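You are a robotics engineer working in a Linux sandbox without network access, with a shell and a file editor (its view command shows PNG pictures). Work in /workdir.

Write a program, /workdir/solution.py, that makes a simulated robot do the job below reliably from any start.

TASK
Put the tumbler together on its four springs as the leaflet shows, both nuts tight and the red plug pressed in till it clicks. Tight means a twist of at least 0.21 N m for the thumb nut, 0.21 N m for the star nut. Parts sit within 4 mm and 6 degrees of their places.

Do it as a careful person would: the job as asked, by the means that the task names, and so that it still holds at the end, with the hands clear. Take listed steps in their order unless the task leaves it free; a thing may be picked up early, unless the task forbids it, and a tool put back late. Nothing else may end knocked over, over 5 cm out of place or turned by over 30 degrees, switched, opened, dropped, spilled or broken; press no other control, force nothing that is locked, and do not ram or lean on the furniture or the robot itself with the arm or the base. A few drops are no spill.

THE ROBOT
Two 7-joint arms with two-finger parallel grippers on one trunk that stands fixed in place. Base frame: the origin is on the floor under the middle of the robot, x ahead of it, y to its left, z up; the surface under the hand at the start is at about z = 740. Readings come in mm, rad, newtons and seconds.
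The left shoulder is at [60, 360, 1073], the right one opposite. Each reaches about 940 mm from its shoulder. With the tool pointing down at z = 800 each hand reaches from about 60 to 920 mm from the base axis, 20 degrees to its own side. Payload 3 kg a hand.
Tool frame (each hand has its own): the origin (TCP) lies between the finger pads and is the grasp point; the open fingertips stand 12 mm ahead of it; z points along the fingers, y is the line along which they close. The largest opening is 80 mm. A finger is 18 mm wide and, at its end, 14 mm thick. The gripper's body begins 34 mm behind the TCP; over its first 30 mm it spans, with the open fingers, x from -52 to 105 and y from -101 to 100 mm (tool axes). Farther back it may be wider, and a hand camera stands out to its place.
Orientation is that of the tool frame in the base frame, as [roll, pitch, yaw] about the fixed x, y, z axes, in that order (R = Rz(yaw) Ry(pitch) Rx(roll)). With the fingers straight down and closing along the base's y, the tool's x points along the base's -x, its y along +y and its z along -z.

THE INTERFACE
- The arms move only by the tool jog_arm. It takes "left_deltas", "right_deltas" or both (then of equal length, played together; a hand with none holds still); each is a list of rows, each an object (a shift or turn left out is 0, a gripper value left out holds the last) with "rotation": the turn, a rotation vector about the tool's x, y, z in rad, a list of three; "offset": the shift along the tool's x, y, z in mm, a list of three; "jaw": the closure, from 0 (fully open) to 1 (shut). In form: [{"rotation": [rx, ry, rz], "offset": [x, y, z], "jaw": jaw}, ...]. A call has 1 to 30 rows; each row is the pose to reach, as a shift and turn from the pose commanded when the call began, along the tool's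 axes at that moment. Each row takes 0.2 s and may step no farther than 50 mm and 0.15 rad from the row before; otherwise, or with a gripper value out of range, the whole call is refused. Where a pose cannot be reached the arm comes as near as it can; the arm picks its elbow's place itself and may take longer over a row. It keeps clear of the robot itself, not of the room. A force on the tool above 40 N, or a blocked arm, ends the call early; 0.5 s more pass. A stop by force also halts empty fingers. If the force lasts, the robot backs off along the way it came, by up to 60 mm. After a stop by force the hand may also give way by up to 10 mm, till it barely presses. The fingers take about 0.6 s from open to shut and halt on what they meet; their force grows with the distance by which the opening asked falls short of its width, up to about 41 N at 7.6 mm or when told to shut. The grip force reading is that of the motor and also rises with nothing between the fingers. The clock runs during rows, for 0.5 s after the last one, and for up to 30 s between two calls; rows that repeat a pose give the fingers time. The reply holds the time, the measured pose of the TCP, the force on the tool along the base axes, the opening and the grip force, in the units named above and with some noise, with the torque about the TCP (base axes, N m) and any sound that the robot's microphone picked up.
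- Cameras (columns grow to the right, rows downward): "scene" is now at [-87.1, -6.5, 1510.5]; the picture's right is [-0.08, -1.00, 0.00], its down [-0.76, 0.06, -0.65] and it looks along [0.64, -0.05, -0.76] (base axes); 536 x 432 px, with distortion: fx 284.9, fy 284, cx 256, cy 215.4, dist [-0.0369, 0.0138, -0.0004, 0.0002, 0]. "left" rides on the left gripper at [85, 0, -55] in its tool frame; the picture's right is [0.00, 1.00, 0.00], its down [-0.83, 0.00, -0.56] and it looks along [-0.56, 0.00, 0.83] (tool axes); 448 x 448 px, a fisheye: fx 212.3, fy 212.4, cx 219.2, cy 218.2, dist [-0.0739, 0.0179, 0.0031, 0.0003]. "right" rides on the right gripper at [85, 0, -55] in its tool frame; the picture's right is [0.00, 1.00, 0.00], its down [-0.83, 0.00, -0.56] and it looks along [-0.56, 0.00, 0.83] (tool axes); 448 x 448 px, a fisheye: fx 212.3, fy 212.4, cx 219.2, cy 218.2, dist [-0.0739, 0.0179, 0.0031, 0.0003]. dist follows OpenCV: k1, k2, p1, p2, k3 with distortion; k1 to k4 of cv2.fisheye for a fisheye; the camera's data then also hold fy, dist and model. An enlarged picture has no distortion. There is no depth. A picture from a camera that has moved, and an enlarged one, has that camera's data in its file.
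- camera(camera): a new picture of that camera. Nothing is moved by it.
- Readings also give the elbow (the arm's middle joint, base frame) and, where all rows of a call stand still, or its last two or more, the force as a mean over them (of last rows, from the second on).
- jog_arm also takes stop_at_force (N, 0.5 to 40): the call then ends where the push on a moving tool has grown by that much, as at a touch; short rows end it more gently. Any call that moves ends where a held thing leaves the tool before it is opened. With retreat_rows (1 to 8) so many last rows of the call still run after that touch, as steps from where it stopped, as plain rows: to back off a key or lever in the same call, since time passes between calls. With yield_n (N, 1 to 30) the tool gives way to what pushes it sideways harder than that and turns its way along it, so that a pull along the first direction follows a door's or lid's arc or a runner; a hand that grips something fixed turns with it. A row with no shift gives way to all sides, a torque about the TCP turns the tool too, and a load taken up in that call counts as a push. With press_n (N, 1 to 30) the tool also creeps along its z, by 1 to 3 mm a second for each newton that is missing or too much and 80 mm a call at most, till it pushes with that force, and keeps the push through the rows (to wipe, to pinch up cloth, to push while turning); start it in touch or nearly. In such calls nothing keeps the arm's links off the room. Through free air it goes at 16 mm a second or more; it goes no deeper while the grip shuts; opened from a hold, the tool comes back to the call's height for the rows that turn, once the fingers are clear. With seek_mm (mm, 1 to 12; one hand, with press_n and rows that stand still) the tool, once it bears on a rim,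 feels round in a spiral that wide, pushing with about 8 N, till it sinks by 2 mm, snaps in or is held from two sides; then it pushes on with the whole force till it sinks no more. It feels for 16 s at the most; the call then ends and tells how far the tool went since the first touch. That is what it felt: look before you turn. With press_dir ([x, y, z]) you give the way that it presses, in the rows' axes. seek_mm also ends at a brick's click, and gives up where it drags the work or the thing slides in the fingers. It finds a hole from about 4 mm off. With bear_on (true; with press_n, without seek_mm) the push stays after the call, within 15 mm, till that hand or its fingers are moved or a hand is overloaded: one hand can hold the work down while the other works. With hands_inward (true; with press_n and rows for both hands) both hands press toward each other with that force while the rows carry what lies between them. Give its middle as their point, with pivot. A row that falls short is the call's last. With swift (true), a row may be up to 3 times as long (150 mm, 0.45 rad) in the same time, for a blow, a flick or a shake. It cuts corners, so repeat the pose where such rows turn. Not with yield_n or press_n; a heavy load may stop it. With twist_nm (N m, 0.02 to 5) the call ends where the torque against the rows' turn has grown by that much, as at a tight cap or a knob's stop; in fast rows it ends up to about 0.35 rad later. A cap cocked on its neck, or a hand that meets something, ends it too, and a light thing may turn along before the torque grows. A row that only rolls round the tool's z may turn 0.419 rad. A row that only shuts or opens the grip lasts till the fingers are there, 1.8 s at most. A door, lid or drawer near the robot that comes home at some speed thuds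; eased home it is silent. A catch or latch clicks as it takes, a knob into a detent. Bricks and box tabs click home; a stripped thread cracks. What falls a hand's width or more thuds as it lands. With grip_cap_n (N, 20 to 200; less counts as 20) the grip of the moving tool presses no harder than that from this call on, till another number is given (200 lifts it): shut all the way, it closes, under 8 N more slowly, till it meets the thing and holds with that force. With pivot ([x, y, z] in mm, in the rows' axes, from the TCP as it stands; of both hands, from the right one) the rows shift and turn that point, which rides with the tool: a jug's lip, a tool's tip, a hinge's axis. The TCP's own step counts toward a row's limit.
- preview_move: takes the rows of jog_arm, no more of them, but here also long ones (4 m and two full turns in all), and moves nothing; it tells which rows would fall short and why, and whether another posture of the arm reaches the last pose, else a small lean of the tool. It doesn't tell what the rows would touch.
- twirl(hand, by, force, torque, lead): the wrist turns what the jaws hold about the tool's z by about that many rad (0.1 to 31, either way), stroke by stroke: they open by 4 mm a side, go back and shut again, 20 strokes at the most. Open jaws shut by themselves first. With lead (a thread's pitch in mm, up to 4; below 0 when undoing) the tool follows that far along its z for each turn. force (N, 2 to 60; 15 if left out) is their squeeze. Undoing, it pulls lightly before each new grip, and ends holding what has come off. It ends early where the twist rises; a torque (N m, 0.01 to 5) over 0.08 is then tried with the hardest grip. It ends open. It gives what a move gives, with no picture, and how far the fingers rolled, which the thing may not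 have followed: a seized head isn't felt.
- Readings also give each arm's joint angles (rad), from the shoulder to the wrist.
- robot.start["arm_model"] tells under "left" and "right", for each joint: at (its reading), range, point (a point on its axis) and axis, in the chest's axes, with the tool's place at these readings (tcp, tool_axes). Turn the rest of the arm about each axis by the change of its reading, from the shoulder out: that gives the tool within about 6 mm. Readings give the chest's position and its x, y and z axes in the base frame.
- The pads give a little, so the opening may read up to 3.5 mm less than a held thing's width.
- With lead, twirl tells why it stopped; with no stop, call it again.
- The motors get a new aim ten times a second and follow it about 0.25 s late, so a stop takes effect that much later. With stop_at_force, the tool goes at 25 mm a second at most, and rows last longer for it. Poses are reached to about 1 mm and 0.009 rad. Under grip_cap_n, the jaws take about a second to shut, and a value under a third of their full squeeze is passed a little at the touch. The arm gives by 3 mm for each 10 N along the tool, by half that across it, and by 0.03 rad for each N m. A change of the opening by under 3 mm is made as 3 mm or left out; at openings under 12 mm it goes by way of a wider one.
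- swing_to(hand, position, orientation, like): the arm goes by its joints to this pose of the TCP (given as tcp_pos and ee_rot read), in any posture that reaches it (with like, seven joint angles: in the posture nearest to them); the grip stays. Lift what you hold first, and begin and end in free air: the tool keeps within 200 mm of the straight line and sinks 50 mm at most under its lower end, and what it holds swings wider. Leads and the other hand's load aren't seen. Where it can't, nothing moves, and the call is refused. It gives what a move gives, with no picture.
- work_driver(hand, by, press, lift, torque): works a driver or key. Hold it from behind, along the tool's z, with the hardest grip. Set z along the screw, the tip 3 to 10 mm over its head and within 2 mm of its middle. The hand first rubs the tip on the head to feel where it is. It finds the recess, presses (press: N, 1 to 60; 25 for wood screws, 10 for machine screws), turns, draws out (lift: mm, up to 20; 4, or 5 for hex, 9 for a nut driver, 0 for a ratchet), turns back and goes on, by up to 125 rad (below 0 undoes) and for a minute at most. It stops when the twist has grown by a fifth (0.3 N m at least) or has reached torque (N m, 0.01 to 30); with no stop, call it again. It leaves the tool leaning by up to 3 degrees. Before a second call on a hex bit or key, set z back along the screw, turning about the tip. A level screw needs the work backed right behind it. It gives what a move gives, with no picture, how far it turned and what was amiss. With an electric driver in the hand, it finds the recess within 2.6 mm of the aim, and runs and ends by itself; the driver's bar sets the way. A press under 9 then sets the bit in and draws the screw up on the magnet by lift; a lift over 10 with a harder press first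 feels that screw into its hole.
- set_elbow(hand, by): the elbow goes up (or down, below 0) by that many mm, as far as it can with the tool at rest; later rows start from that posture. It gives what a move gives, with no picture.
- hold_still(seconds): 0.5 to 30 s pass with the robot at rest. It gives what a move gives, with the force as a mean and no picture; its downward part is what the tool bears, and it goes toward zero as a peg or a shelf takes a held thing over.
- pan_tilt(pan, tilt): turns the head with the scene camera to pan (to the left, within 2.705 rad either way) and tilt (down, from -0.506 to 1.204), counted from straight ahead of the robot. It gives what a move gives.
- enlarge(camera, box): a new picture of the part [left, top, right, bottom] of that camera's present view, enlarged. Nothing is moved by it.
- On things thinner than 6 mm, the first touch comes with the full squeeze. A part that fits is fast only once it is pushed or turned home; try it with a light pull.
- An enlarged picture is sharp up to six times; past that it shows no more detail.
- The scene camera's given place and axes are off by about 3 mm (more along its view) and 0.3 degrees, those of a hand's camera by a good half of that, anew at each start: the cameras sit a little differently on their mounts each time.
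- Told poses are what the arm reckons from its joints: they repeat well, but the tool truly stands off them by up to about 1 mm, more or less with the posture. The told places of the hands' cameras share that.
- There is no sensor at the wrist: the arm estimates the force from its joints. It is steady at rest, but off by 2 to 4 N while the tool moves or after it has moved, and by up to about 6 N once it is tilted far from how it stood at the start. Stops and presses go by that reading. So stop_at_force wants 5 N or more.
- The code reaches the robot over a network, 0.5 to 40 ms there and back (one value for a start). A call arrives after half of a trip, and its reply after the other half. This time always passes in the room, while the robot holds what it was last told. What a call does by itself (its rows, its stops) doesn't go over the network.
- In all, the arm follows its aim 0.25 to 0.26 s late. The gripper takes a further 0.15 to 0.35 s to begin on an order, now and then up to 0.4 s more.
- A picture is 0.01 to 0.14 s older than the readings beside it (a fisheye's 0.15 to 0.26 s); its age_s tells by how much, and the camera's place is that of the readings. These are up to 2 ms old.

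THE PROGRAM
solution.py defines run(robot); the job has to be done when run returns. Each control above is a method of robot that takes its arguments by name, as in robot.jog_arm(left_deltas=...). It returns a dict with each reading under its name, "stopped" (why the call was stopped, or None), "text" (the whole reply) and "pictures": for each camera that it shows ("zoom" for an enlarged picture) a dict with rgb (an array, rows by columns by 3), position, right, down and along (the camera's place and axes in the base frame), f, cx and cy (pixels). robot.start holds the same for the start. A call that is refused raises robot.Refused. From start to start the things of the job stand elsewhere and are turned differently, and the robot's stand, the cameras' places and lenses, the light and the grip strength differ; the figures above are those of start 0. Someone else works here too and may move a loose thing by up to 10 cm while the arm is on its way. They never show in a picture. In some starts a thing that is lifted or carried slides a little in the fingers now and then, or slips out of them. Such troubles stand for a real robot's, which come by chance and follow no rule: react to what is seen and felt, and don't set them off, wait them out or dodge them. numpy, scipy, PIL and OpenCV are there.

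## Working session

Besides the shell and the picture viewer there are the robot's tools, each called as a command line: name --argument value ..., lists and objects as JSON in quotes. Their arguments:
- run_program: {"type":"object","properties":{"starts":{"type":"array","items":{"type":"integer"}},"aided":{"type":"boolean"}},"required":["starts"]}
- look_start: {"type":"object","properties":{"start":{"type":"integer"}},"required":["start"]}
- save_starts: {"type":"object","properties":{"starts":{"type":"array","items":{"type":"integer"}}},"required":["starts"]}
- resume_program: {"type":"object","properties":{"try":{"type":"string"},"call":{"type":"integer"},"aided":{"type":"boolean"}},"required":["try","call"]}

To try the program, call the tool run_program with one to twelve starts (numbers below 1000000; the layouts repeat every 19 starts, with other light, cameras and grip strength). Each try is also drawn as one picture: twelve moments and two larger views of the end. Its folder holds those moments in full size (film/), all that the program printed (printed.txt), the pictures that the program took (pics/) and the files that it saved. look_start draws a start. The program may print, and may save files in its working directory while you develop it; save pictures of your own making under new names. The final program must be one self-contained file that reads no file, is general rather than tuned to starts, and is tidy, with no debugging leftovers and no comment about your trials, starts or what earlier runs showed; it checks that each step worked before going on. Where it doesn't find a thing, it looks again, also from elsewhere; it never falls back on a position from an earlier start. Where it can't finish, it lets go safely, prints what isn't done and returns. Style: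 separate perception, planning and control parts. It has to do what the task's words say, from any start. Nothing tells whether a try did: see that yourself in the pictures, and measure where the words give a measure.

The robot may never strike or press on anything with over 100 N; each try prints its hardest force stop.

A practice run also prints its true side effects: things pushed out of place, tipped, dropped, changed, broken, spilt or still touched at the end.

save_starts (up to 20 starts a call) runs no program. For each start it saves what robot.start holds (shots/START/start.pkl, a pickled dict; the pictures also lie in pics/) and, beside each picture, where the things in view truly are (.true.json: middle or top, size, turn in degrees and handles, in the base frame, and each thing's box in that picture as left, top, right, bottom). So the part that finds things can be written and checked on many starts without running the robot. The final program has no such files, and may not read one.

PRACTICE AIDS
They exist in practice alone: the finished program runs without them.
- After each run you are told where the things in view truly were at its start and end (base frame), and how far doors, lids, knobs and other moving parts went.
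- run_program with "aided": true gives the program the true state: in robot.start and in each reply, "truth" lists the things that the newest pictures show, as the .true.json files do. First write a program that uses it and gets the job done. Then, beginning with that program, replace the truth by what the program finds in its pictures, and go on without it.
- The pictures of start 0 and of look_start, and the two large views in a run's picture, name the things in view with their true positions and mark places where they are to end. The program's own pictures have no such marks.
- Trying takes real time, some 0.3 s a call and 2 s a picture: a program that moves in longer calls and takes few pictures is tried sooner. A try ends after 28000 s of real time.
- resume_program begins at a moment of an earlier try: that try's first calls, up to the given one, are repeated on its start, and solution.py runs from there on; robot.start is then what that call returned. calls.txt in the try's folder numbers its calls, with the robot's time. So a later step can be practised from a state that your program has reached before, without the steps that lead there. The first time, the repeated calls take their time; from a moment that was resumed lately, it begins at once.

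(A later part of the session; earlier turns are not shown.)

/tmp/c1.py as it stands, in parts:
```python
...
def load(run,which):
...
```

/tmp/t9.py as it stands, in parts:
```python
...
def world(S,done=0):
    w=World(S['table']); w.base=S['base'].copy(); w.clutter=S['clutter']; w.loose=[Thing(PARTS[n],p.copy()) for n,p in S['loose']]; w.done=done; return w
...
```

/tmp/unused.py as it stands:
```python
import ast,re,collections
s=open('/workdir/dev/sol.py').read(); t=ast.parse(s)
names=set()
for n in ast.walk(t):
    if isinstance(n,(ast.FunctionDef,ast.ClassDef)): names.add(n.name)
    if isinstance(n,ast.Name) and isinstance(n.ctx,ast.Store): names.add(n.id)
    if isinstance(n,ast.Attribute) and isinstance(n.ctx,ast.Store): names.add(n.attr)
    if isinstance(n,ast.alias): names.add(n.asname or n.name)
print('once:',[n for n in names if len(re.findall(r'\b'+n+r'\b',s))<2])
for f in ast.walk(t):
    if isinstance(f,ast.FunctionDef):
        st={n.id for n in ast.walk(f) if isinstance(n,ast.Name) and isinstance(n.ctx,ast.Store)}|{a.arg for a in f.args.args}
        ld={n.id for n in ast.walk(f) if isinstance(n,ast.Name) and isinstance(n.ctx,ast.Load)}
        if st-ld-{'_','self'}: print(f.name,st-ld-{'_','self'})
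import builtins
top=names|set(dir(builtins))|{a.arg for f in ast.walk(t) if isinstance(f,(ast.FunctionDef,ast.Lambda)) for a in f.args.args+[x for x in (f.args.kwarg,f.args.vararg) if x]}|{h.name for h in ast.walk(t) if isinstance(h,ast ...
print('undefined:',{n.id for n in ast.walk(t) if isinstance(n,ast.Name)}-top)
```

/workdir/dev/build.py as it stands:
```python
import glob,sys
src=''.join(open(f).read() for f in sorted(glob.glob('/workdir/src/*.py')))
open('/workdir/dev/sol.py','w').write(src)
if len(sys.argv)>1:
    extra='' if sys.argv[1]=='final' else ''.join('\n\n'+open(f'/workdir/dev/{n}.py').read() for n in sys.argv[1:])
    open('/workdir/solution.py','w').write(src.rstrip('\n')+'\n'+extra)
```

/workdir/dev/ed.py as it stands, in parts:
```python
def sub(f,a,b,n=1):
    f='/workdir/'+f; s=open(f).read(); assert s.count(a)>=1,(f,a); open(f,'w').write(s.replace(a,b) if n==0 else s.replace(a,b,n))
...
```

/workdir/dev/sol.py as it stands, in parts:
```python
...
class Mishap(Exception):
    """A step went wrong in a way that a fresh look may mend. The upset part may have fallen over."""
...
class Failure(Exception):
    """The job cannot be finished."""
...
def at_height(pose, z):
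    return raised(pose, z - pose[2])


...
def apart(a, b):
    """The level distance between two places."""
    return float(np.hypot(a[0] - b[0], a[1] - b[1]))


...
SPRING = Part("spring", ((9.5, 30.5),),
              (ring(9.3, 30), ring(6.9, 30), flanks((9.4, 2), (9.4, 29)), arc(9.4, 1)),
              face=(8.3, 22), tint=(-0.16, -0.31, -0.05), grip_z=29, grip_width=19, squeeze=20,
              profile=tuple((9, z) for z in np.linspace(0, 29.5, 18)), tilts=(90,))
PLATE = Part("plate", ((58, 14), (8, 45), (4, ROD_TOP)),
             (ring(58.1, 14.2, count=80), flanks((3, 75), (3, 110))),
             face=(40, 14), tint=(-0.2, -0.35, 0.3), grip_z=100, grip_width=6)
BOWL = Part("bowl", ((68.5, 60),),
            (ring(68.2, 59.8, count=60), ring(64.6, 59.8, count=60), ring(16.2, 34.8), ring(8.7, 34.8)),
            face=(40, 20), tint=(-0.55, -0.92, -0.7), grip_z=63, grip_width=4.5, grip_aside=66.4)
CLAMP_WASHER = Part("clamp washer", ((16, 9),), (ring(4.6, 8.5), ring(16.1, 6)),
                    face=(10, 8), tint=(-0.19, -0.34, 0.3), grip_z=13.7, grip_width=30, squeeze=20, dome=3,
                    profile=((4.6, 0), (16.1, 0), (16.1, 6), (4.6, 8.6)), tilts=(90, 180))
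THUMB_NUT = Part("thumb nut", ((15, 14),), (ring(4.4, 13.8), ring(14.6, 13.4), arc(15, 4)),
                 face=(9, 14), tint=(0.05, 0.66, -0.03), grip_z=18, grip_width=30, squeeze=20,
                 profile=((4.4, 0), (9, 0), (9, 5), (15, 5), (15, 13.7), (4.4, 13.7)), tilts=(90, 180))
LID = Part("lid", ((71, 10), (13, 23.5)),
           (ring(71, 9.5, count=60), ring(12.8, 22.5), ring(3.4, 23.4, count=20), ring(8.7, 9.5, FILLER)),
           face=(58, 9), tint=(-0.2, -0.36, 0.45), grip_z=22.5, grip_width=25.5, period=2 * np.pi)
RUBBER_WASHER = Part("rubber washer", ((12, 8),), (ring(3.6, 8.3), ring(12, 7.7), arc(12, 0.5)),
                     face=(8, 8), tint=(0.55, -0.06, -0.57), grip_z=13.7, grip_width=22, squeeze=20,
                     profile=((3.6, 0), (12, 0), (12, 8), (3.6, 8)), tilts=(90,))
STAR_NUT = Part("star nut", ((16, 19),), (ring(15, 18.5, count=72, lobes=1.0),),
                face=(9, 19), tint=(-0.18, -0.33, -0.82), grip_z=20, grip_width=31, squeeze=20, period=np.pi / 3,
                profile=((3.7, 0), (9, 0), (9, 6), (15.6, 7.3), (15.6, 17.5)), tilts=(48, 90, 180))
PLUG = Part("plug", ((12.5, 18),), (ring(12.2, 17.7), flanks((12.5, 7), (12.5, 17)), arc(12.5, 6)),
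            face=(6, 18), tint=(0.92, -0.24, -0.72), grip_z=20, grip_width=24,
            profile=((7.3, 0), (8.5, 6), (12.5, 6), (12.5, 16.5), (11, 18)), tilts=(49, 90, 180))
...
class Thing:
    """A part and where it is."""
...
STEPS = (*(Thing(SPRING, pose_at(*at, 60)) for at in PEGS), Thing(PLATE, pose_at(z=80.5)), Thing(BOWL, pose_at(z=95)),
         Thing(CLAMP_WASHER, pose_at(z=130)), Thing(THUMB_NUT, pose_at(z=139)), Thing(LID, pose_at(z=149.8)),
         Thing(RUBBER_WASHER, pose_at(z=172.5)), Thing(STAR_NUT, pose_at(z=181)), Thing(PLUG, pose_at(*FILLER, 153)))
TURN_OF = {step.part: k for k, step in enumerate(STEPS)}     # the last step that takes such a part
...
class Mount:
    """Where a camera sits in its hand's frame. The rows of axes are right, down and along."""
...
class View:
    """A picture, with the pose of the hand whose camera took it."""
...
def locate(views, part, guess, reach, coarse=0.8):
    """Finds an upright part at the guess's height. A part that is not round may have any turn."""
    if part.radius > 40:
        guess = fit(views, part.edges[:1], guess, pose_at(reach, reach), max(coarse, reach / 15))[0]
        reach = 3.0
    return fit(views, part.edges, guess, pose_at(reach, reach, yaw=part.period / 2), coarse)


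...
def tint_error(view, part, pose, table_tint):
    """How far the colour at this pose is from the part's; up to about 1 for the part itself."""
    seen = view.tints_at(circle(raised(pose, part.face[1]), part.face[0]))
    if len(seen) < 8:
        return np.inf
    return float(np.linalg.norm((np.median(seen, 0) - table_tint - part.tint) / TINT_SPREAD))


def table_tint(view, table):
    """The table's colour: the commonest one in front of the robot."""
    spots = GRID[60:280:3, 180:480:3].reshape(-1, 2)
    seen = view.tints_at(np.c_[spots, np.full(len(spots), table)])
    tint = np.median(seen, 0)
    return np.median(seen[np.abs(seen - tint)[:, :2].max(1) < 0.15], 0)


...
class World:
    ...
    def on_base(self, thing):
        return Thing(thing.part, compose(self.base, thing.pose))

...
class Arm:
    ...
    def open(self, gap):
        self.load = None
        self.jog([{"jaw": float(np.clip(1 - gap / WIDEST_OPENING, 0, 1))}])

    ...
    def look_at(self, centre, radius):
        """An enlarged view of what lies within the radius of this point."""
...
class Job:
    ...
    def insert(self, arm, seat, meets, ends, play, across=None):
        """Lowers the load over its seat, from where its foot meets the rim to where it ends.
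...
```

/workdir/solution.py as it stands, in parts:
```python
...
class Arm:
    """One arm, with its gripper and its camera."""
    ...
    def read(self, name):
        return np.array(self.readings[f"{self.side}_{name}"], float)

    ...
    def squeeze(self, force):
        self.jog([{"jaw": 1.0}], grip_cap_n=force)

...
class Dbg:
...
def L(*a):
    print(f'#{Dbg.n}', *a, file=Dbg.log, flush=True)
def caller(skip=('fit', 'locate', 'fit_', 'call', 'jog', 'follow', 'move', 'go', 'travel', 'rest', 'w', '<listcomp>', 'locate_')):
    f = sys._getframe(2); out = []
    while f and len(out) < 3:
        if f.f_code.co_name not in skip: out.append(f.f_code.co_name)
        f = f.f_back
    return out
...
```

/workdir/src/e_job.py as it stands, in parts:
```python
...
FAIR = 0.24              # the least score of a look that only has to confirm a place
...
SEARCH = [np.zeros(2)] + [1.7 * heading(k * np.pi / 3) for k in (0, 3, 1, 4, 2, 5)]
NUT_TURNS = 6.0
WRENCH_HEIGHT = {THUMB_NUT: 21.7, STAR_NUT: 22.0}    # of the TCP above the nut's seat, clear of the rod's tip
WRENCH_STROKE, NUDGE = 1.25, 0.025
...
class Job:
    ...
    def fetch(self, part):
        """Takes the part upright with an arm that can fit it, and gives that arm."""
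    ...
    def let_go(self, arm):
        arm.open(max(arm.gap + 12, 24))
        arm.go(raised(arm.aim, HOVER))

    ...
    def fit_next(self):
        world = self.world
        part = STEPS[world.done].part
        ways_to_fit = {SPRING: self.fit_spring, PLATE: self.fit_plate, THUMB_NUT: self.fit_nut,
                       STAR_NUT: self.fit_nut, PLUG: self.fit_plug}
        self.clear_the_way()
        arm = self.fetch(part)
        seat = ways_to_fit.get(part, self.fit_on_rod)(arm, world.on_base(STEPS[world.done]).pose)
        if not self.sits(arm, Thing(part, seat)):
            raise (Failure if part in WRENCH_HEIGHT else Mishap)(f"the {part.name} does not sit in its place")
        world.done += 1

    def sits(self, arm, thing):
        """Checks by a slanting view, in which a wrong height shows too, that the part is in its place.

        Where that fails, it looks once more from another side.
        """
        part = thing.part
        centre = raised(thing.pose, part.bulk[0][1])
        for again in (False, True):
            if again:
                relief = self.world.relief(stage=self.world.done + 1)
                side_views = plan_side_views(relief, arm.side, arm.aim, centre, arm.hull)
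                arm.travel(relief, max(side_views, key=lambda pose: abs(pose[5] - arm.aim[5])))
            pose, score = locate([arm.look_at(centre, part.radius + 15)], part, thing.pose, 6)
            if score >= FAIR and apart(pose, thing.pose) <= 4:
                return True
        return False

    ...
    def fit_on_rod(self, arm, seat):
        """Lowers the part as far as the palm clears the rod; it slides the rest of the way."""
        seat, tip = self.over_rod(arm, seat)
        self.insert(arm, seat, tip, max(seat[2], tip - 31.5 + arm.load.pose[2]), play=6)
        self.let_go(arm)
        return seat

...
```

```bash
cd /workdir; cat > /tmp/seatfp.py <<'E'
import sys,glob,pickle,numpy as np
sys.path.insert(0,'/workdir/dev')
from sol import *
import collections
P=dict(SPRING=SPRING,PLATE=PLATE,BOWL=BOWL,CLAMP_WASHER=CLAMP_WASHER,THUMB_NUT=THUMB_NUT,LID=LID,RUBBER_WASHER=RUBBER_WASHER,STAR_NUT=STAR_NUT,PLUG=PLUG)
res=collections.defaultdict(list)
for d in sorted(glob.glob('/workdir/runs/03[68]_*')):
    D=pickle.load(open(d+'/dbg.pkl','rb'))
    S=D['surveys'][-1]
    pic,hand,o,a=S['views'][0]
    tints={}
    for k,side in ((0,'l'),(2,'r')):
        pic,hand,o,a=S['views'][k]; tints[side]=(o,table_tint(View(pic,hand,Mount(o,a)),S['table']))
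    last={}
    for r in D['recs']:
        if r['by'][0]=='sits': last[r['n']]=r
    for r in last.values():
        v=View(r['pic'],r['hand'],Mount(*r['mount']))
        tint=min(tints.values(),key=lambda t:np.abs(t[0]-r['mount'][0]).sum())[1]
        part=P[r['name']]
        res[part.name,'there'].append((r['score'],tint_error(v,part,r['pose'],tint)))
        k=TURN_OF[part]
        if part is SPRING or k+1>=len(STEPS): continue
        nxt=STEPS[k+1]
        if nxt.part is PLUG or nxt.part.radius>part.radius+12: continue
        seat=at_height(r['pose'],S['table']+nxt.pose[2])
        pose,score=locate([v],nxt.part,seat,6)
        res[nxt.part.name,'absent'].append((score if apart(pose,seat)<=4 else 0,tint_error(v,nxt.part,pose,tint)))
for k,v in sorted(res.items()):
    v=np.array(v); print(k,len(v),'score',np.percentile(v[:,0],[0,10,50,90,100]).round(2),'tint',np.percentile(v[:,1],[0,10,50,90,100]).round(2))
E
python /tmp/seatfp.py
```

```text
('bowl', 'absent') 24 score [0.   0.   0.   0.   0.08] tint [2.17 2.22 2.35 2.52 2.62]
('bowl', 'there') 23 score [0.64 0.65 0.7  0.73 0.76] tint [0.3  0.33 0.67 0.9  0.95]
('clamp washer', 'absent') 23 score [0.   0.   0.   0.46 0.47] tint [1.3  1.49 1.67 2.3  2.41]
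('clamp washer', 'there') 23 score [0.62 0.69 0.74 0.78 0.8 ] tint [0.13 0.14 0.17 0.23 0.36]
('lid', 'there') 22 score [0.63 0.65 0.68 0.69 0.7 ] tint [0.03 0.03 0.07 0.17 0.28]
('plate', 'there') 24 score [0.71 0.75 0.8  0.82 0.85] tint [0.08 0.12 0.27 0.55 0.64]
('plug', 'there') 22 score [0.53 0.54 0.59 0.6  0.6 ] tint [0.21 0.37 0.81 1.01 1.17]
('rubber washer', 'absent') 22 score [0.   0.   0.   0.   0.37] tint [3.15 3.19 3.27 3.31 3.32]
('rubber washer', 'there') 22 score [0.54 0.57 0.6  0.63 0.65] tint [0.17 0.26 0.32 0.45 0.62]
('spring', 'there') 96 score [0.49 0.56 0.6  0.63 0.66] tint [0.04 0.11 0.18 0.29 0.37]
('star nut', 'absent') 22 score [0. 0. 0. 0. 0.] tint [1.28 2.42 2.83 3.27 3.3 ]
('star nut', 'there') 22 score [0.44 0.46 0.5  0.52 0.6 ] tint [0.19 0.21 0.3  0.46 0.52]
('thumb nut', 'absent') 23 score [0. 0. 0. 0. 0.] tint [2.53 2.55 2.59 2.62 2.7 ]
('thumb nut', 'there') 23 score [0.64 0.66 0.68 0.76 0.77] tint [0.16 0.17 0.24 0.78 0.87]
```

```bash
cd /workdir; cat > /tmp/slides.py <<'E'
import glob,re,collections,numpy as np
out=collections.defaultdict(list)
for d in sorted(glob.glob('/workdir/runs/03[6-8]_*')):
    part=None; cur=None; table=None
    for l in open(d+'/log.txt'):
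        m=re.search(r">> pick \w+ \('([a-z ]+)'",l)
        if m: part=m.group(1)
        m=re.search(r"BASE \[\s*\S+\s+\S+\s+(\S+)",l)
        if m: table=float(m.group(1))
        if '>> insert' in l: cur=[]; out[part].append((d[-11:],cur)); new=True
        elif cur is not None and '. lower<insert' in l:
            z=float(re.search(r"\[([^\]]*)\]",l).group(1).split(',')[2])-table
            if new: cur.append(z); new=False
            else: cur[-1]=z
        elif cur is not None and '. settle<insert' in l: new=True
for p,v in out.items():
    fin=np.array([c[-1] for _,c in v if c]); med=np.median(fin)
    print(p,len(v),'median',round(med,1),'odd:',[(n,[round(z-med,1) for z in c]) for n,c in v if len(c)!=1 or abs(c[0]-med)>2])
E
python /tmp/slides.py
```

```text
spring 144 median 89.0 odd: [('037_start62', [np.float64(4.0)]), ('037_start73', [np.float64(2.2)]), ('037_start76', [np.float64(2.8)])]
plate 36 median 181.0 odd: []
bowl 35 median 160.1 odd: [('037_start75', [np.float64(2.3)]), ('038_start96', [np.float64(3.2)])]
clamp washer 35 median 160.2 odd: [('037_start65', [np.float64(3.8)])]
thumb nut 35 median 164.5 odd: [('036_start68', [np.float64(4.5)])]
lid 35 median 172.6 odd: [('38_start101', [np.float64(8.3), np.float64(44.2), np.float64(8.2)])]
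rubber washer 34 median 186.8 odd: [('036_start69', [np.float64(19.5), np.float64(19.6), np.float64(20.4), np.float64(0.7)]), ('037_start40', [np.float64(19.0), np.float64(19.7), np.float64(-0.1)]), ('38_start102', [np.float64(18.1), np.float64(19.7), np.float64(-0.2)]), ('038_start91', [np.float64(-2.1)]), ('038_start96', [np.float64(21.3), np.float64(22.7), np.float64(2.6)])]
star nut 34 median 206.9 odd: []
plug 34 median 174.2 odd: [('036_start68', [np.float64(3.0)]), ('037_start73', [np.float64(2.5)])]
```

```bash
cd /workdir; rm -rf /tmp/src_038; cp -r src /tmp/src_038; python - <<'E'
import sys; sys.path.insert(0,'dev')
from ed import *
f='src/e_job.py'
sub(f,'''        arm = self.fetch(part)
        seat = ways_to_fit.get(part, self.fit_on_rod)(arm, world.on_base(STEPS[world.done]).pose)
        if not self.sits(arm, Thing(part, seat)):
            raise (Failure if part in WRENCH_HEIGHT else Mishap)(f"the {part.name} does not sit in its place")
        world.done += 1
''','''        arm = self.fetch(part)
        seat = world.on_base(STEPS[world.done]).pose
        try:
            seat = ways_to_fit.get(part, self.fit_on_rod)(arm, seat)
        except Mishap as mishap:
            if arm.load is not None or part in FASTENED or apart(arm.pose, seat) > part.grip_aside + 8:
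                raise
            print(f"Right above its place {mishap}; it may have dropped in.")
            self.let_go(arm)
        if not self.sits(arm, Thing(part, seat)):
            message = f"the {part.name} does not sit in its place"
            raise Failure(message) if part in WRENCH_HEIGHT else Mishap(message, part)
        world.done += 1
''',1)
sub(f,'''            pose, score = locate([arm.look_at(centre, part.radius + 15)], part, thing.pose, 6)
            if score >= FAIR and apart(pose, thing.pose) <= 4:
''','''            view = arm.look_at(centre, part.radius + 15)
            pose, score = locate([view], part, thing.pose, 6)
            if score >= FAIR and apart(pose, thing.pose) <= 4 and tint_error(view, part, pose, arm.table_tint) < 2:
''',1)
sub(f,'''tip - 31.5 + arm.load.pose[2]), play=6)''','''tip - 31.5 + arm.load.pose[2]), play=12)''',1)
sub(f,'''NUT_TURNS = 6.0
''','''FASTENED = (THUMB_NUT, STAR_NUT, PLUG)
NUT_TURNS = 6.0
''',1)
E
sed -i 's/^for k,v in sorted(res.items()):/print([np.round(x,2) for x in res["clamp washer","absent"] if x[0]>0.2])\nfor k,v in sorted(res.items()):/' /tmp/seatfp.py; python dev/build.py; python /tmp/seatfp.py | head -1; grep -n "^#5[5-9][0-9]\|^5[5-9][0-9]" runs/038_start101/calls.txt | sed -n 1,3p; head -3 runs/038_start101/calls.txt; sed -n 555,590p runs/038_start101/calls.txt | cut -c1-140
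```

```text
[array([0.35, 2.19]), array([0.36, 2.26]), array([0.41, 2.27]), array([0.46, 1.41]), array([0.47, 1.5 ]), array([0.47, 1.3 ]), array([0.46, 1.53])]
550:550 1025.3 s jog_arm
551:551 1026.4 s jog_arm
552:552 1027.2 s jog_arm
1 0.7 s jog_arm
2 1.4 s jog_arm
3 2.1 s jog_arm
555 1030.3 s jog_arm
556 1031.0 s jog_arm
557 1033.2 s jog_arm
558 1034.9 s jog_arm
559 1035.9 s hold_still
560 1035.9 s enlarge
561 1037.3 s jog_arm
562 1038.0 s jog_arm
563 1038.7 s jog_arm
564 1039.8 s jog_arm
565 1044.3 s jog_arm
566 1045.6 s jog_arm
567 1046.5 s jog_arm
568 1047.2 s jog_arm
569 1048.0 s jog_arm
570 1049.1 s jog_arm
571 1050.7 s jog_arm
572 1052.1 s jog_arm
573 1052.8 s jog_arm
574 1053.5 s jog_arm
575 1054.2 s jog_arm
576 1055.3 s jog_arm
577 1060.0 s jog_arm
578 1061.3 s jog_arm
579 1062.2 s jog_arm
580 1063.0 s jog_arm
581 1063.7 s jog_arm
582 1064.8 s jog_arm
583 1065.7 s jog_arm
584 1066.8 s jog_arm
585 1067.5 s jog_arm
586 1067.8 s jog_arm
587 1068.5 s jog_arm
588 1069.2 s jog_arm
589 1070.5 s jog_arm
590 1072.0 s jog_arm
```

```bash
cd /workdir; cat > dev/dropin.py <<'E'
# probe: lets parts go right above their seats
_settle = Arm.settle
_dropped = set()
def settle(self, goal):
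    r = _settle(self, goal)
    if self.load is not None and caller()[0] == 'insert':
        k = Dbg.job.world.done
        plan = [(1, 6, 8), (3, 5, 9), (0, 4, 8), (2, 6, 9)][int(abs(self.robot.start['left_tcp_pos'][0]) * 10) % 4]
        if k in plan and k not in _dropped:
            _dropped.add(k); part = self.load.part
            L('PROBE drop', part.name)
            self.open(self.gap + 8); self.squeeze(20)
            raise Mishap(f"the {part.name} slipped out of the fingers", part)
    return r
Arm.settle = settle
E
python dev/build.py debug dropin; python -c "import ast;ast.parse(open('/workdir/solution.py').read())"
```

```text
(no output)
```

run_program --starts '[60,61,62,63,64,66]' --aided true

```text
start 60: the program ran to its end; ended at 1543 s after 792 calls; force stops 0; side effects: none; picture: runs/039_start60/film.png
truly, at the start (base frame, mm): tumbler base middle [690.0, 25.0, 776.0], turned -90.0 degrees; coil spring middle [554.0, 100.0, 755.0], turned -77.0 degrees; coil spring middle [842.0, -135.0, 755.0], turned 112.0 degrees; coil spring middle [765.0, -336.0, 755.0], turned -118.0 degrees; coil spring middle [854.0, 78.0, 755.0], turned -30.0 degrees; shaker plate middle [801.0, 195.0, 796.0], turned -86.0 degrees; tumbler bowl middle [602.0, 237.0, 770.0], turned -171.0 degrees; clamp washer middle [788.0, -87.0, 744.0], turned 164.0 degrees; tumbler lid middle [638.0, -151.0, 751.0], turned -81.0 degrees; rubber washer middle [834.0, -182.0, 744.0], turned 152.0 degrees; thumb nut middle [837.0, 25.0, 747.0], turned 168.0 degrees; star nut middle [766.0, -214.0, 749.0], turned -149.0 degrees; filler plug middle [449.0, -81.0, 749.0], turned -44.0 degrees; copper fan pendant middle [605.0, 375.0, 770.0], turned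 -90.0 degrees; black fan pendant middle [641.0, 375.0, 770.0], turned -90.0 degrees; gold fan pendant middle [677.0, 375.0, 770.0], turned -90.0 degrees
truly, at the end (base frame, mm): tumbler base middle [690.0, 25.0, 776.0], turned -90.0 degrees; coil spring middle [719.0, -5.0, 815.0], turned 155.0 degrees; coil spring middle [661.0, 55.0, 815.0], turned -69.0 degrees; coil spring middle [720.0, 54.0, 815.0], turned 136.0 degrees; coil spring middle [660.0, -4.0, 815.0], turned 111.0 degrees; shaker plate middle [690.0, 24.0, 877.0], turned -1.0 degrees; tumbler bowl middle [689.0, 24.0, 865.0], turned 115.0 degrees; clamp washer middle [690.0, 25.0, 874.0], turned -122.0 degrees; tumbler lid middle [691.0, 25.0, 901.0], turned -90.0 degrees; rubber washer middle [691.0, 25.0, 917.0], turned 171.0 degrees; thumb nut middle [690.0, 24.0, 886.0], turned 175.0 degrees; star nut middle [690.0, 24.0, 930.0], turned 165.0 degrees; filler plug middle [691.0, -15.0, 902.0], turned -74.0 degrees; hook bar middle [597.0, 580.0, 748.0], turned -90.0 degrees; rack foot middle [705.0, 580.0, 859.0], turned -90.0 degrees; copper fan pendant middle [605.0, 375.0, 770.0], turned -90.0 degrees
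Right above its place the spring slipped out of the fingers; it may have dropped in.
Right above its place the clamp washer slipped out of the fingers; it may have dropped in.
Right above its place the lid slipped out of the fingers; it may have dropped in.
The tumbler is put together.
calls 792 real 2288 fitted 12

start 61: the program ran to its end; ended at 1845 s after 1034 calls; force stops 0; side effects: none; picture: runs/039_start61/film.png
truly, at the start (base frame, mm): tumbler base middle [612.0, -7.0, 776.0], turned 87.0 degrees; coil spring middle [434.0, -60.0, 755.0], turned 134.0 degrees; coil spring middle [535.0, -120.0, 755.0], turned 90.0 degrees; coil spring middle [662.0, -119.0, 755.0], turned -47.0 degrees; coil spring middle [762.0, -32.0, 755.0], turned -88.0 degrees; shaker plate middle [715.0, 153.0, 796.0], turned -87.0 degrees; tumbler bowl middle [491.0, 181.0, 770.0], turned -16.0 degrees; clamp washer middle [716.0, -170.0, 744.0], turned -143.0 degrees; tumbler lid middle [581.0, -248.0, 751.0], turned -175.0 degrees; rubber washer middle [801.0, -339.0, 744.0], turned -13.0 degrees; thumb nut middle [698.0, -292.0, 747.0], turned -81.0 degrees; star nut middle [847.0, -279.0, 749.0], turned 154.0 degrees; filler plug middle [381.0, -30.0, 749.0], turned 80.0 degrees; black fan pendant middle [541.0, 325.0, 770.0], turned -90.0 degrees; copper fan pendant middle [505.0, 325.0, 770.0], turned -90.0 degrees; gold fan pendant middle [577.0, 325.0, 770.0], turned -90.0 degrees
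truly, at the end (base frame, mm): tumbler base middle [515.0, 0.0, 776.0], turned 79.0 degrees; coil spring middle [550.0, 24.0, 815.0], turned -36.0 degrees; shaker plate middle [515.0, 1.0, 877.0], turned -103.0 degrees; tumbler bowl middle [516.0, 0.0, 865.0], turned -146.0 degrees; tumbler lid middle [515.0, 1.0, 901.0], turned 79.0 degrees; rubber washer middle [510.0, 25.0, 910.0], turned 76.0 degrees; star nut middle [847.0, -279.0, 749.0], turned 154.0 degrees; filler plug middle [381.0, -30.0, 749.0], turned 80.0 degrees; rack foot middle [605.0, 530.0, 859.0], turned -90.0 degrees; hook bar middle [497.0, 530.0, 748.0], turned -90.0 degrees; cloth middle [596.0, -467.0, 756.0], its own corners [[550.0, -560.0, 752.0], [600.0, -549.0, 755.0], [592.0, -360.0, 741.0], [530.0, -453.0, 741.0]], 28% lying open; leaflet middle [819.0, -620.0, 873.0], turned -90.0 degrees; hook bar middle [711.0, 530.0, 748.0], turned -90.0 degrees; gold fan pendant middle [577.0, 325.0, 770.0], turned -90.0 degrees; black fan pendant middle [541.0, 325.0, 770.0], turned -90.0 degrees; copper fan pendant middle [613.0, 325.0, 770.0], turned -90.0 degrees
While trying to find the base: the base is not under the hand.
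While trying to fit the spring: the spring slipped out of the fingers.
While trying to fit the spring: the spring slipped out of the fingers.
Right above its place the spring slipped out of the fingers; it may have dropped in.
Right above its place the clamp washer slipped out of the fingers; it may have dropped in.
Right above its place the rubber washer slipped out of the fingers; it may have dropped in.
While trying to fit the rubber washer: the rubber washer does not sit in its place.
While trying to fit the rubber washer: the rubber washer is not to be seen.
While trying to fit the rubber washer: the rubber washer is not to be seen.
While trying to fit the rubber washer: the rubber washer is not to be seen.
While trying to fit the rubber washer: the rubber washer is not to be seen.
While trying to fit the rubber washer: the rubber washer is not to be seen.
While trying to fit the rubber washer: the rubber washer is not to be seen.
While trying to fit the rubber washer: the rubber washer is not to be seen.
Stopped: could not fit the rubber washer. Not fitted: rubber washer, star nut, plug.
calls 1034 real 2248 fitted 9

start 62: the program ran to its end; ended at 1719 s after 975 calls; force stops 0; side effects: none; picture: runs/039_start62/film.png
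truly, at the start (base frame, mm): tumbler base middle [679.0, 74.0, 776.0], turned -91.0 degrees; coil spring middle [846.0, 16.0, 755.0], turned -83.0 degrees; coil spring middle [462.0, 177.0, 755.0], turned -179.0 degrees; coil spring middle [488.0, 57.0, 755.0], turned 16.0 degrees; coil spring middle [793.0, 49.0, 755.0], turned -154.0 degrees; shaker plate middle [800.0, 228.0, 796.0], turned -87.0 degrees; tumbler bowl middle [655.0, 265.0, 770.0], turned -90.0 degrees; clamp washer middle [568.0, -11.0, 744.0], turned 150.0 degrees; tumbler lid middle [598.0, -132.0, 751.0], turned -89.0 degrees; rubber washer middle [751.0, -185.0, 744.0], turned -165.0 degrees; thumb nut middle [551.0, 97.0, 747.0], turned -125.0 degrees; star nut middle [792.0, -264.0, 749.0], turned 179.0 degrees; filler plug middle [799.0, -59.0, 749.0], turned -141.0 degrees; cloth middle [696.0, -367.0, 756.0], its own corners [[649.0, -460.0, 752.0], [700.0, -449.0, 755.0], [692.0, -260.0, 741.0], [630.0, -353.0, 741.0]], 28% lying open; copper fan pendant middle [605.0, 425.0, 770.0], turned -90.0 degrees; black fan pendant middle [641.0, 425.0, 770.0], turned -90.0 degrees
truly, at the end (base frame, mm): tumbler base middle [679.0, 74.0, 776.0], turned -91.0 degrees; shaker plate middle [678.0, 73.0, 877.0], turned 178.0 degrees; tumbler bowl middle [678.0, 73.0, 865.0], turned 175.0 degrees; tumbler lid middle [677.0, 74.0, 901.0], turned -91.0 degrees; rubber washer middle [676.0, 73.0, 932.0], turned 26.0 degrees; star nut middle [792.0, -264.0, 749.0], turned 179.0 degrees; filler plug middle [799.0, -59.0, 749.0], turned -141.0 degrees; copper fan pendant middle [605.0, 425.0, 770.0], turned -90.0 degrees; hook bar middle [597.0, 630.0, 748.0], turned -90.0 degrees; black fan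 pendant middle [641.0, 425.0, 770.0], turned -90.0 degrees; gold fan pendant middle [677.0, 425.0, 770.0], turned -90.0 degrees; rack foot middle [705.0, 630.0, 859.0], turned -90.0 degrees; copper fan pendant middle [713.0, 425.0, 770.0], turned -90.0 degrees; black fan pendant middle [749.0, 425.0, 770.0], turned -90.0 degrees; cloth middle [696.0, -367.0, 756.0], its own corners [[649.0, -460.0, 752.0], [700.0, -449.0, 755.0], [692.0, -260.0, 741.0], [630.0, -353.0, 741.0]], 28% lying open; gold fan pendant middle [785.0, 425.0, 770.0], turned -90.0 degrees
While trying to fit the spring: the spring slipped out of the fingers.
While trying to fit the spring: the spring slipped out of the fingers.
Right above its place the spring slipped out of the fingers; it may have dropped in.
Right above its place the bowl slipped out of the fingers; it may have dropped in.
Right above its place the rubber washer slipped out of the fingers; it may have dropped in.
While trying to fit the rubber washer: the rubber washer does not sit in its place.
While trying to fit the rubber washer: the rubber washer is not to be seen.
While trying to fit the rubber washer: the rubber washer is not to be seen.
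While trying to fit the rubber washer: the rubber washer is not to be seen.
While trying to fit the rubber washer: the rubber washer is not to be seen.
While trying to fit the rubber washer: the rubber washer is not to be seen.
While trying to fit the rubber washer: the rubber washer is not to be seen.
While trying to fit the rubber washer: the rubber washer is not to be seen.
Stopped: could not fit the rubber washer. Not fitted: rubber washer, star nut, plug.
calls 975 real 2248 fitted 9

start 63: the program ran to its end; ended at 1278 s after 714 calls; force stops 0; side effects: none; picture: runs/039_start63/film.png
truly, at the start (base frame, mm): tumbler base middle [576.0, 53.0, 776.0], turned -88.0 degrees; coil spring middle [447.0, 153.0, 755.0], turned 148.0 degrees; coil spring middle [441.0, -68.0, 755.0], turned 80.0 degrees; coil spring middle [695.0, -288.0, 755.0], turned 97.0 degrees; coil spring middle [729.0, -135.0, 755.0], turned -142.0 degrees; shaker plate middle [703.0, 262.0, 796.0], turned -99.0 degrees; tumbler bowl middle [464.0, 279.0, 770.0], turned 119.0 degrees; clamp washer middle [379.0, 94.0, 744.0], turned -80.0 degrees; tumbler lid middle [572.0, -122.0, 751.0], turned -84.0 degrees; rubber washer middle [718.0, -187.0, 744.0], turned 156.0 degrees; thumb nut middle [759.0, -76.0, 747.0], turned 103.0 degrees; star nut middle [797.0, -244.0, 749.0], turned 9.0 degrees; filler plug middle [450.0, 93.0, 749.0], turned 109.0 degrees; cloth middle [596.0, -367.0, 756.0], its own corners [[549.0, -460.0, 752.0], [600.0, -449.0, 755.0], [592.0, -260.0, 741.0], [530.0, -353.0, 741.0]], 28% lying open; black fan pendant middle [541.0, 425.0, 770.0], turned -90.0 degrees; copper fan pendant middle [505.0, 425.0, 770.0], turned -90.0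 degrees
truly, at the end (base frame, mm): tumbler base middle [576.0, 53.0, 776.0], turned -88.0 degrees; shaker plate middle [576.0, 52.0, 877.0], turned -178.0 degrees; tumbler bowl middle [576.0, 53.0, 865.0], turned 30.0 degrees; tumbler lid middle [575.0, 52.0, 901.0], turned -87.0 degrees; rubber washer middle [575.0, 51.0, 932.0], turned 61.0 degrees; star nut middle [797.0, -244.0, 749.0], turned 9.0 degrees; filler plug middle [450.0, 93.0, 749.0], turned 109.0 degrees; rack foot middle [605.0, 630.0, 859.0], turned -90.0 degrees; gold fan pendant middle [577.0, 425.0, 770.0], turned -90.0 degrees; black fan pendant middle [541.0, 425.0, 770.0], turned -90.0 degrees; copper fan pendant middle [613.0, 425.0, 770.0], turned -90.0 degrees; copper fan pendant middle [505.0, 425.0, 770.0], turned -90.0 degrees; hook bar middle [497.0, 630.0, 748.0], turned -90.0 degrees; black fan pendant middle [649.0, 425.0, 770.0], turned -90.0 degrees; leaflet middle [819.0, -520.0, 873.0], turned -90.0 degrees; gold fan pendant middle [685.0, 425.0, 770.0], turned -90.0 degrees
Right above its place the spring slipped out of the fingers; it may have dropped in.
Right above its place the clamp washer slipped out of the fingers; it may have dropped in.
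Right above its place the rubber washer slipped out of the fingers; it may have dropped in.
While trying to fit the rubber washer: the rubber washer does not sit in its place.
While trying to fit the rubber washer: the rubber washer is not to be seen.
While trying to fit the rubber washer: the rubber washer is not to be seen.
While trying to fit the rubber washer: the rubber washer is not to be seen.
While trying to fit the rubber washer: the rubber washer is not to be seen.
While trying to fit the rubber washer: the rubber washer is not to be seen.
While trying to fit the rubber washer: the rubber washer is not to be seen.
While trying to fit the rubber washer: the rubber washer is not to be seen.
Stopped: could not fit the rubber washer. Not fitted: rubber washer, star nut, plug.
calls 714 real 1711 fitted 9

start 64: the program ran to its end; ended at 1616 s after 896 calls; force stops 0; side effects: none; picture: runs/039_start64/film.png
truly, at the start (base frame, mm): tumbler base middle [555.0, 89.0, 776.0], turned -101.0 degrees; coil spring middle [672.0, 89.0, 755.0], turned -107.0 degrees; coil spring middle [393.0, 82.0, 755.0], turned 55.0 degrees; coil spring middle [765.0, -176.0, 755.0], turned 142.0 degrees; coil spring middle [730.0, 98.0, 755.0], turned -161.0 degrees; shaker plate middle [716.0, 285.0, 796.0], turned 80.0 degrees; tumbler bowl middle [519.0, 284.0, 770.0], turned -69.0 degrees; clamp washer middle [560.0, -187.0, 744.0], turned 16.0 degrees; tumbler lid middle [436.0, -101.0, 751.0], turned 76.0 degrees; rubber washer middle [654.0, -84.0, 744.0], turned 156.0 degrees; thumb nut middle [694.0, 31.0, 747.0], turned 89.0 degrees; star nut middle [727.0, -87.0, 749.0], turned -71.0 degrees; filler plug middle [656.0, -30.0,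 749.0], turned -148.0 degrees; copper fan pendant middle [505.0, 425.0, 770.0], turned -90.0 degrees; black fan pendant middle [541.0, 425.0, 770.0], turned -90.0 degrees; gold fan pendant middle [577.0, 425.0, 770.0], turned -90.0 degrees
truly, at the end (base frame, mm): tumbler base middle [555.0, 89.0, 776.0], turned -102.0 degrees; shaker plate middle [554.0, 89.0, 877.0], turned -102.0 degrees; tumbler bowl middle [554.0, 89.0, 865.0], turned 157.0 degrees; tumbler lid middle [555.0, 89.0, 901.0], turned -102.0 degrees; rubber washer middle [555.0, 90.0, 917.0], turned 43.0 degrees; star nut middle [554.0, 89.0, 930.0], turned -126.0 degrees; filler plug middle [546.0, 50.0, 902.0], turned -65.0 degrees; rack foot middle [605.0, 630.0, 859.0], turned -90.0 degrees; gold fan pendant middle [577.0, 425.0, 770.0], turned -90.0 degrees; black fan pendant middle [541.0, 425.0, 770.0], turned -90.0 degrees; copper fan pendant middle [613.0, 425.0, 770.0], turned -90.0 degrees; hook bar middle [497.0, 630.0, 748.0], turned -90.0 degrees; copper fan pendant middle [505.0, 425.0, 770.0], turned -90.0 degrees; black fan pendant middle [649.0, 425.0, 770.0], turned -90.0 degrees; leaflet middle [819.0, -520.0, 873.0], turned -90.0 degrees; gold fan pendant middle [685.0, 425.0, 770.0], turned -90.0 degrees
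Right above its place the spring slipped out of the fingers; it may have dropped in.
While trying to fit the bowl: the bowl slipped out of the fingers.
Right above its place the bowl slipped out of the fingers; it may have dropped in.
While trying to fit the rubber washer: the rubber washer slipped out of the fingers.
Right above its place the rubber washer slipped out of the fingers; it may have dropped in.
The tumbler is put together.
calls 896 real 2447 fitted 12

start 66: the program ran to its end; ended at 1297 s after 654 calls; force stops 0; side effects: none; picture: runs/039_start66/film.png
truly, at the start (base frame, mm): tumbler base middle [590.0, -75.0, 776.0], turned -90.0 degrees; coil spring middle [720.0, -76.0, 755.0], turned -61.0 degrees; coil spring middle [705.0, -20.0, 755.0], turned 106.0 degrees; coil spring middle [489.0, -130.0, 755.0], turned 156.0 degrees; coil spring middle [708.0, -271.0, 755.0], turned -16.0 degrees; shaker plate middle [707.0, 104.0, 796.0], turned -85.0 degrees; tumbler bowl middle [479.0, 131.0, 770.0], turned 154.0 degrees; clamp washer middle [745.0, -215.0, 744.0], turned -96.0 degrees; tumbler lid middle [375.0, -257.0, 751.0], turned -106.0 degrees; rubber washer middle [556.0, -243.0, 744.0], turned -83.0 degrees; thumb nut middle [615.0, -256.0, 747.0], turned 10.0 degrees; star nut middle [801.0, -423.0, 749.0], turned -6.0 degrees; filler plug middle [759.0, -359.0, 749.0], turned 178.0 degrees; gold fan pendant middle [577.0, 275.0, 770.0], turned -90.0 degrees; black fan pendant middle [541.0, 275.0, 770.0], turned -90.0 degrees; copper fan pendant middle [613.0, 275.0, 770.0], turned -90.0 degrees
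truly, at the end (base frame, mm): tumbler base middle [590.0, -75.0, 776.0], turned -90.0 degrees; coil spring middle [560.0, -104.0, 815.0], turned 177.0 degrees; coil spring middle [561.0, -45.0, 815.0], turned 67.0 degrees; coil spring middle [620.0, -105.0, 815.0], turned -84.0 degrees; coil spring middle [620.0, -46.0, 815.0], turned 21.0 degrees; shaker plate middle [590.0, -75.0, 877.0], turned 0.0 degrees; tumbler bowl middle [590.0, -75.0, 865.0], turned 75.0 degrees; clamp washer middle [590.0, -75.0, 874.0], turned -97.0 degrees; tumbler lid middle [590.0, -76.0, 901.0], turned -91.0 degrees; rubber washer middle [590.0, -75.0, 917.0], turned -98.0 degrees; thumb nut middle [590.0, -75.0, 886.0], turned -50.0 degrees; star nut middle [590.0, -75.0, 930.0], turned -52.0 degrees; filler plug middle [589.0, -116.0, 902.0], turned -165.0 degrees; cloth middle [596.0, -517.0, 756.0], its own corners [[550.0, -610.0, 752.0], [600.0, -599.0, 755.0], [592.0, -410.0, 741.0], [530.0, -503.0, 741.0]], 28% lying open; rack foot middle [605.0, 480.0, 859.0], turned -90.0 degrees; hook bar middle [497.0, 480.0, 748.0], turned -90.0 degrees
Right above its place the spring slipped out of the fingers; it may have dropped in.
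Right above its place the bowl slipped out of the fingers; it may have dropped in.
Right above its place the rubber washer slipped out of the fingers; it may have dropped in.
The tumbler is put together.
calls 654 real 1960 fitted 12
```

```bash
cd /workdir; python dev/build.py final; python /tmp/unused.py; awk 'length>120' solution.py | wc -l; grep -n "open(\|pickle\|truth\|Dbg" solution.py | grep -v "arm.open\|taker.open\|giver.open\|watcher.open\|def open"; wc -l solution.py; md5sum solution.py
```

```text
once: []
undefined: set()
0
1722 solution.py
92c73071081ebc2382424043cad2abdb  solution.py
```

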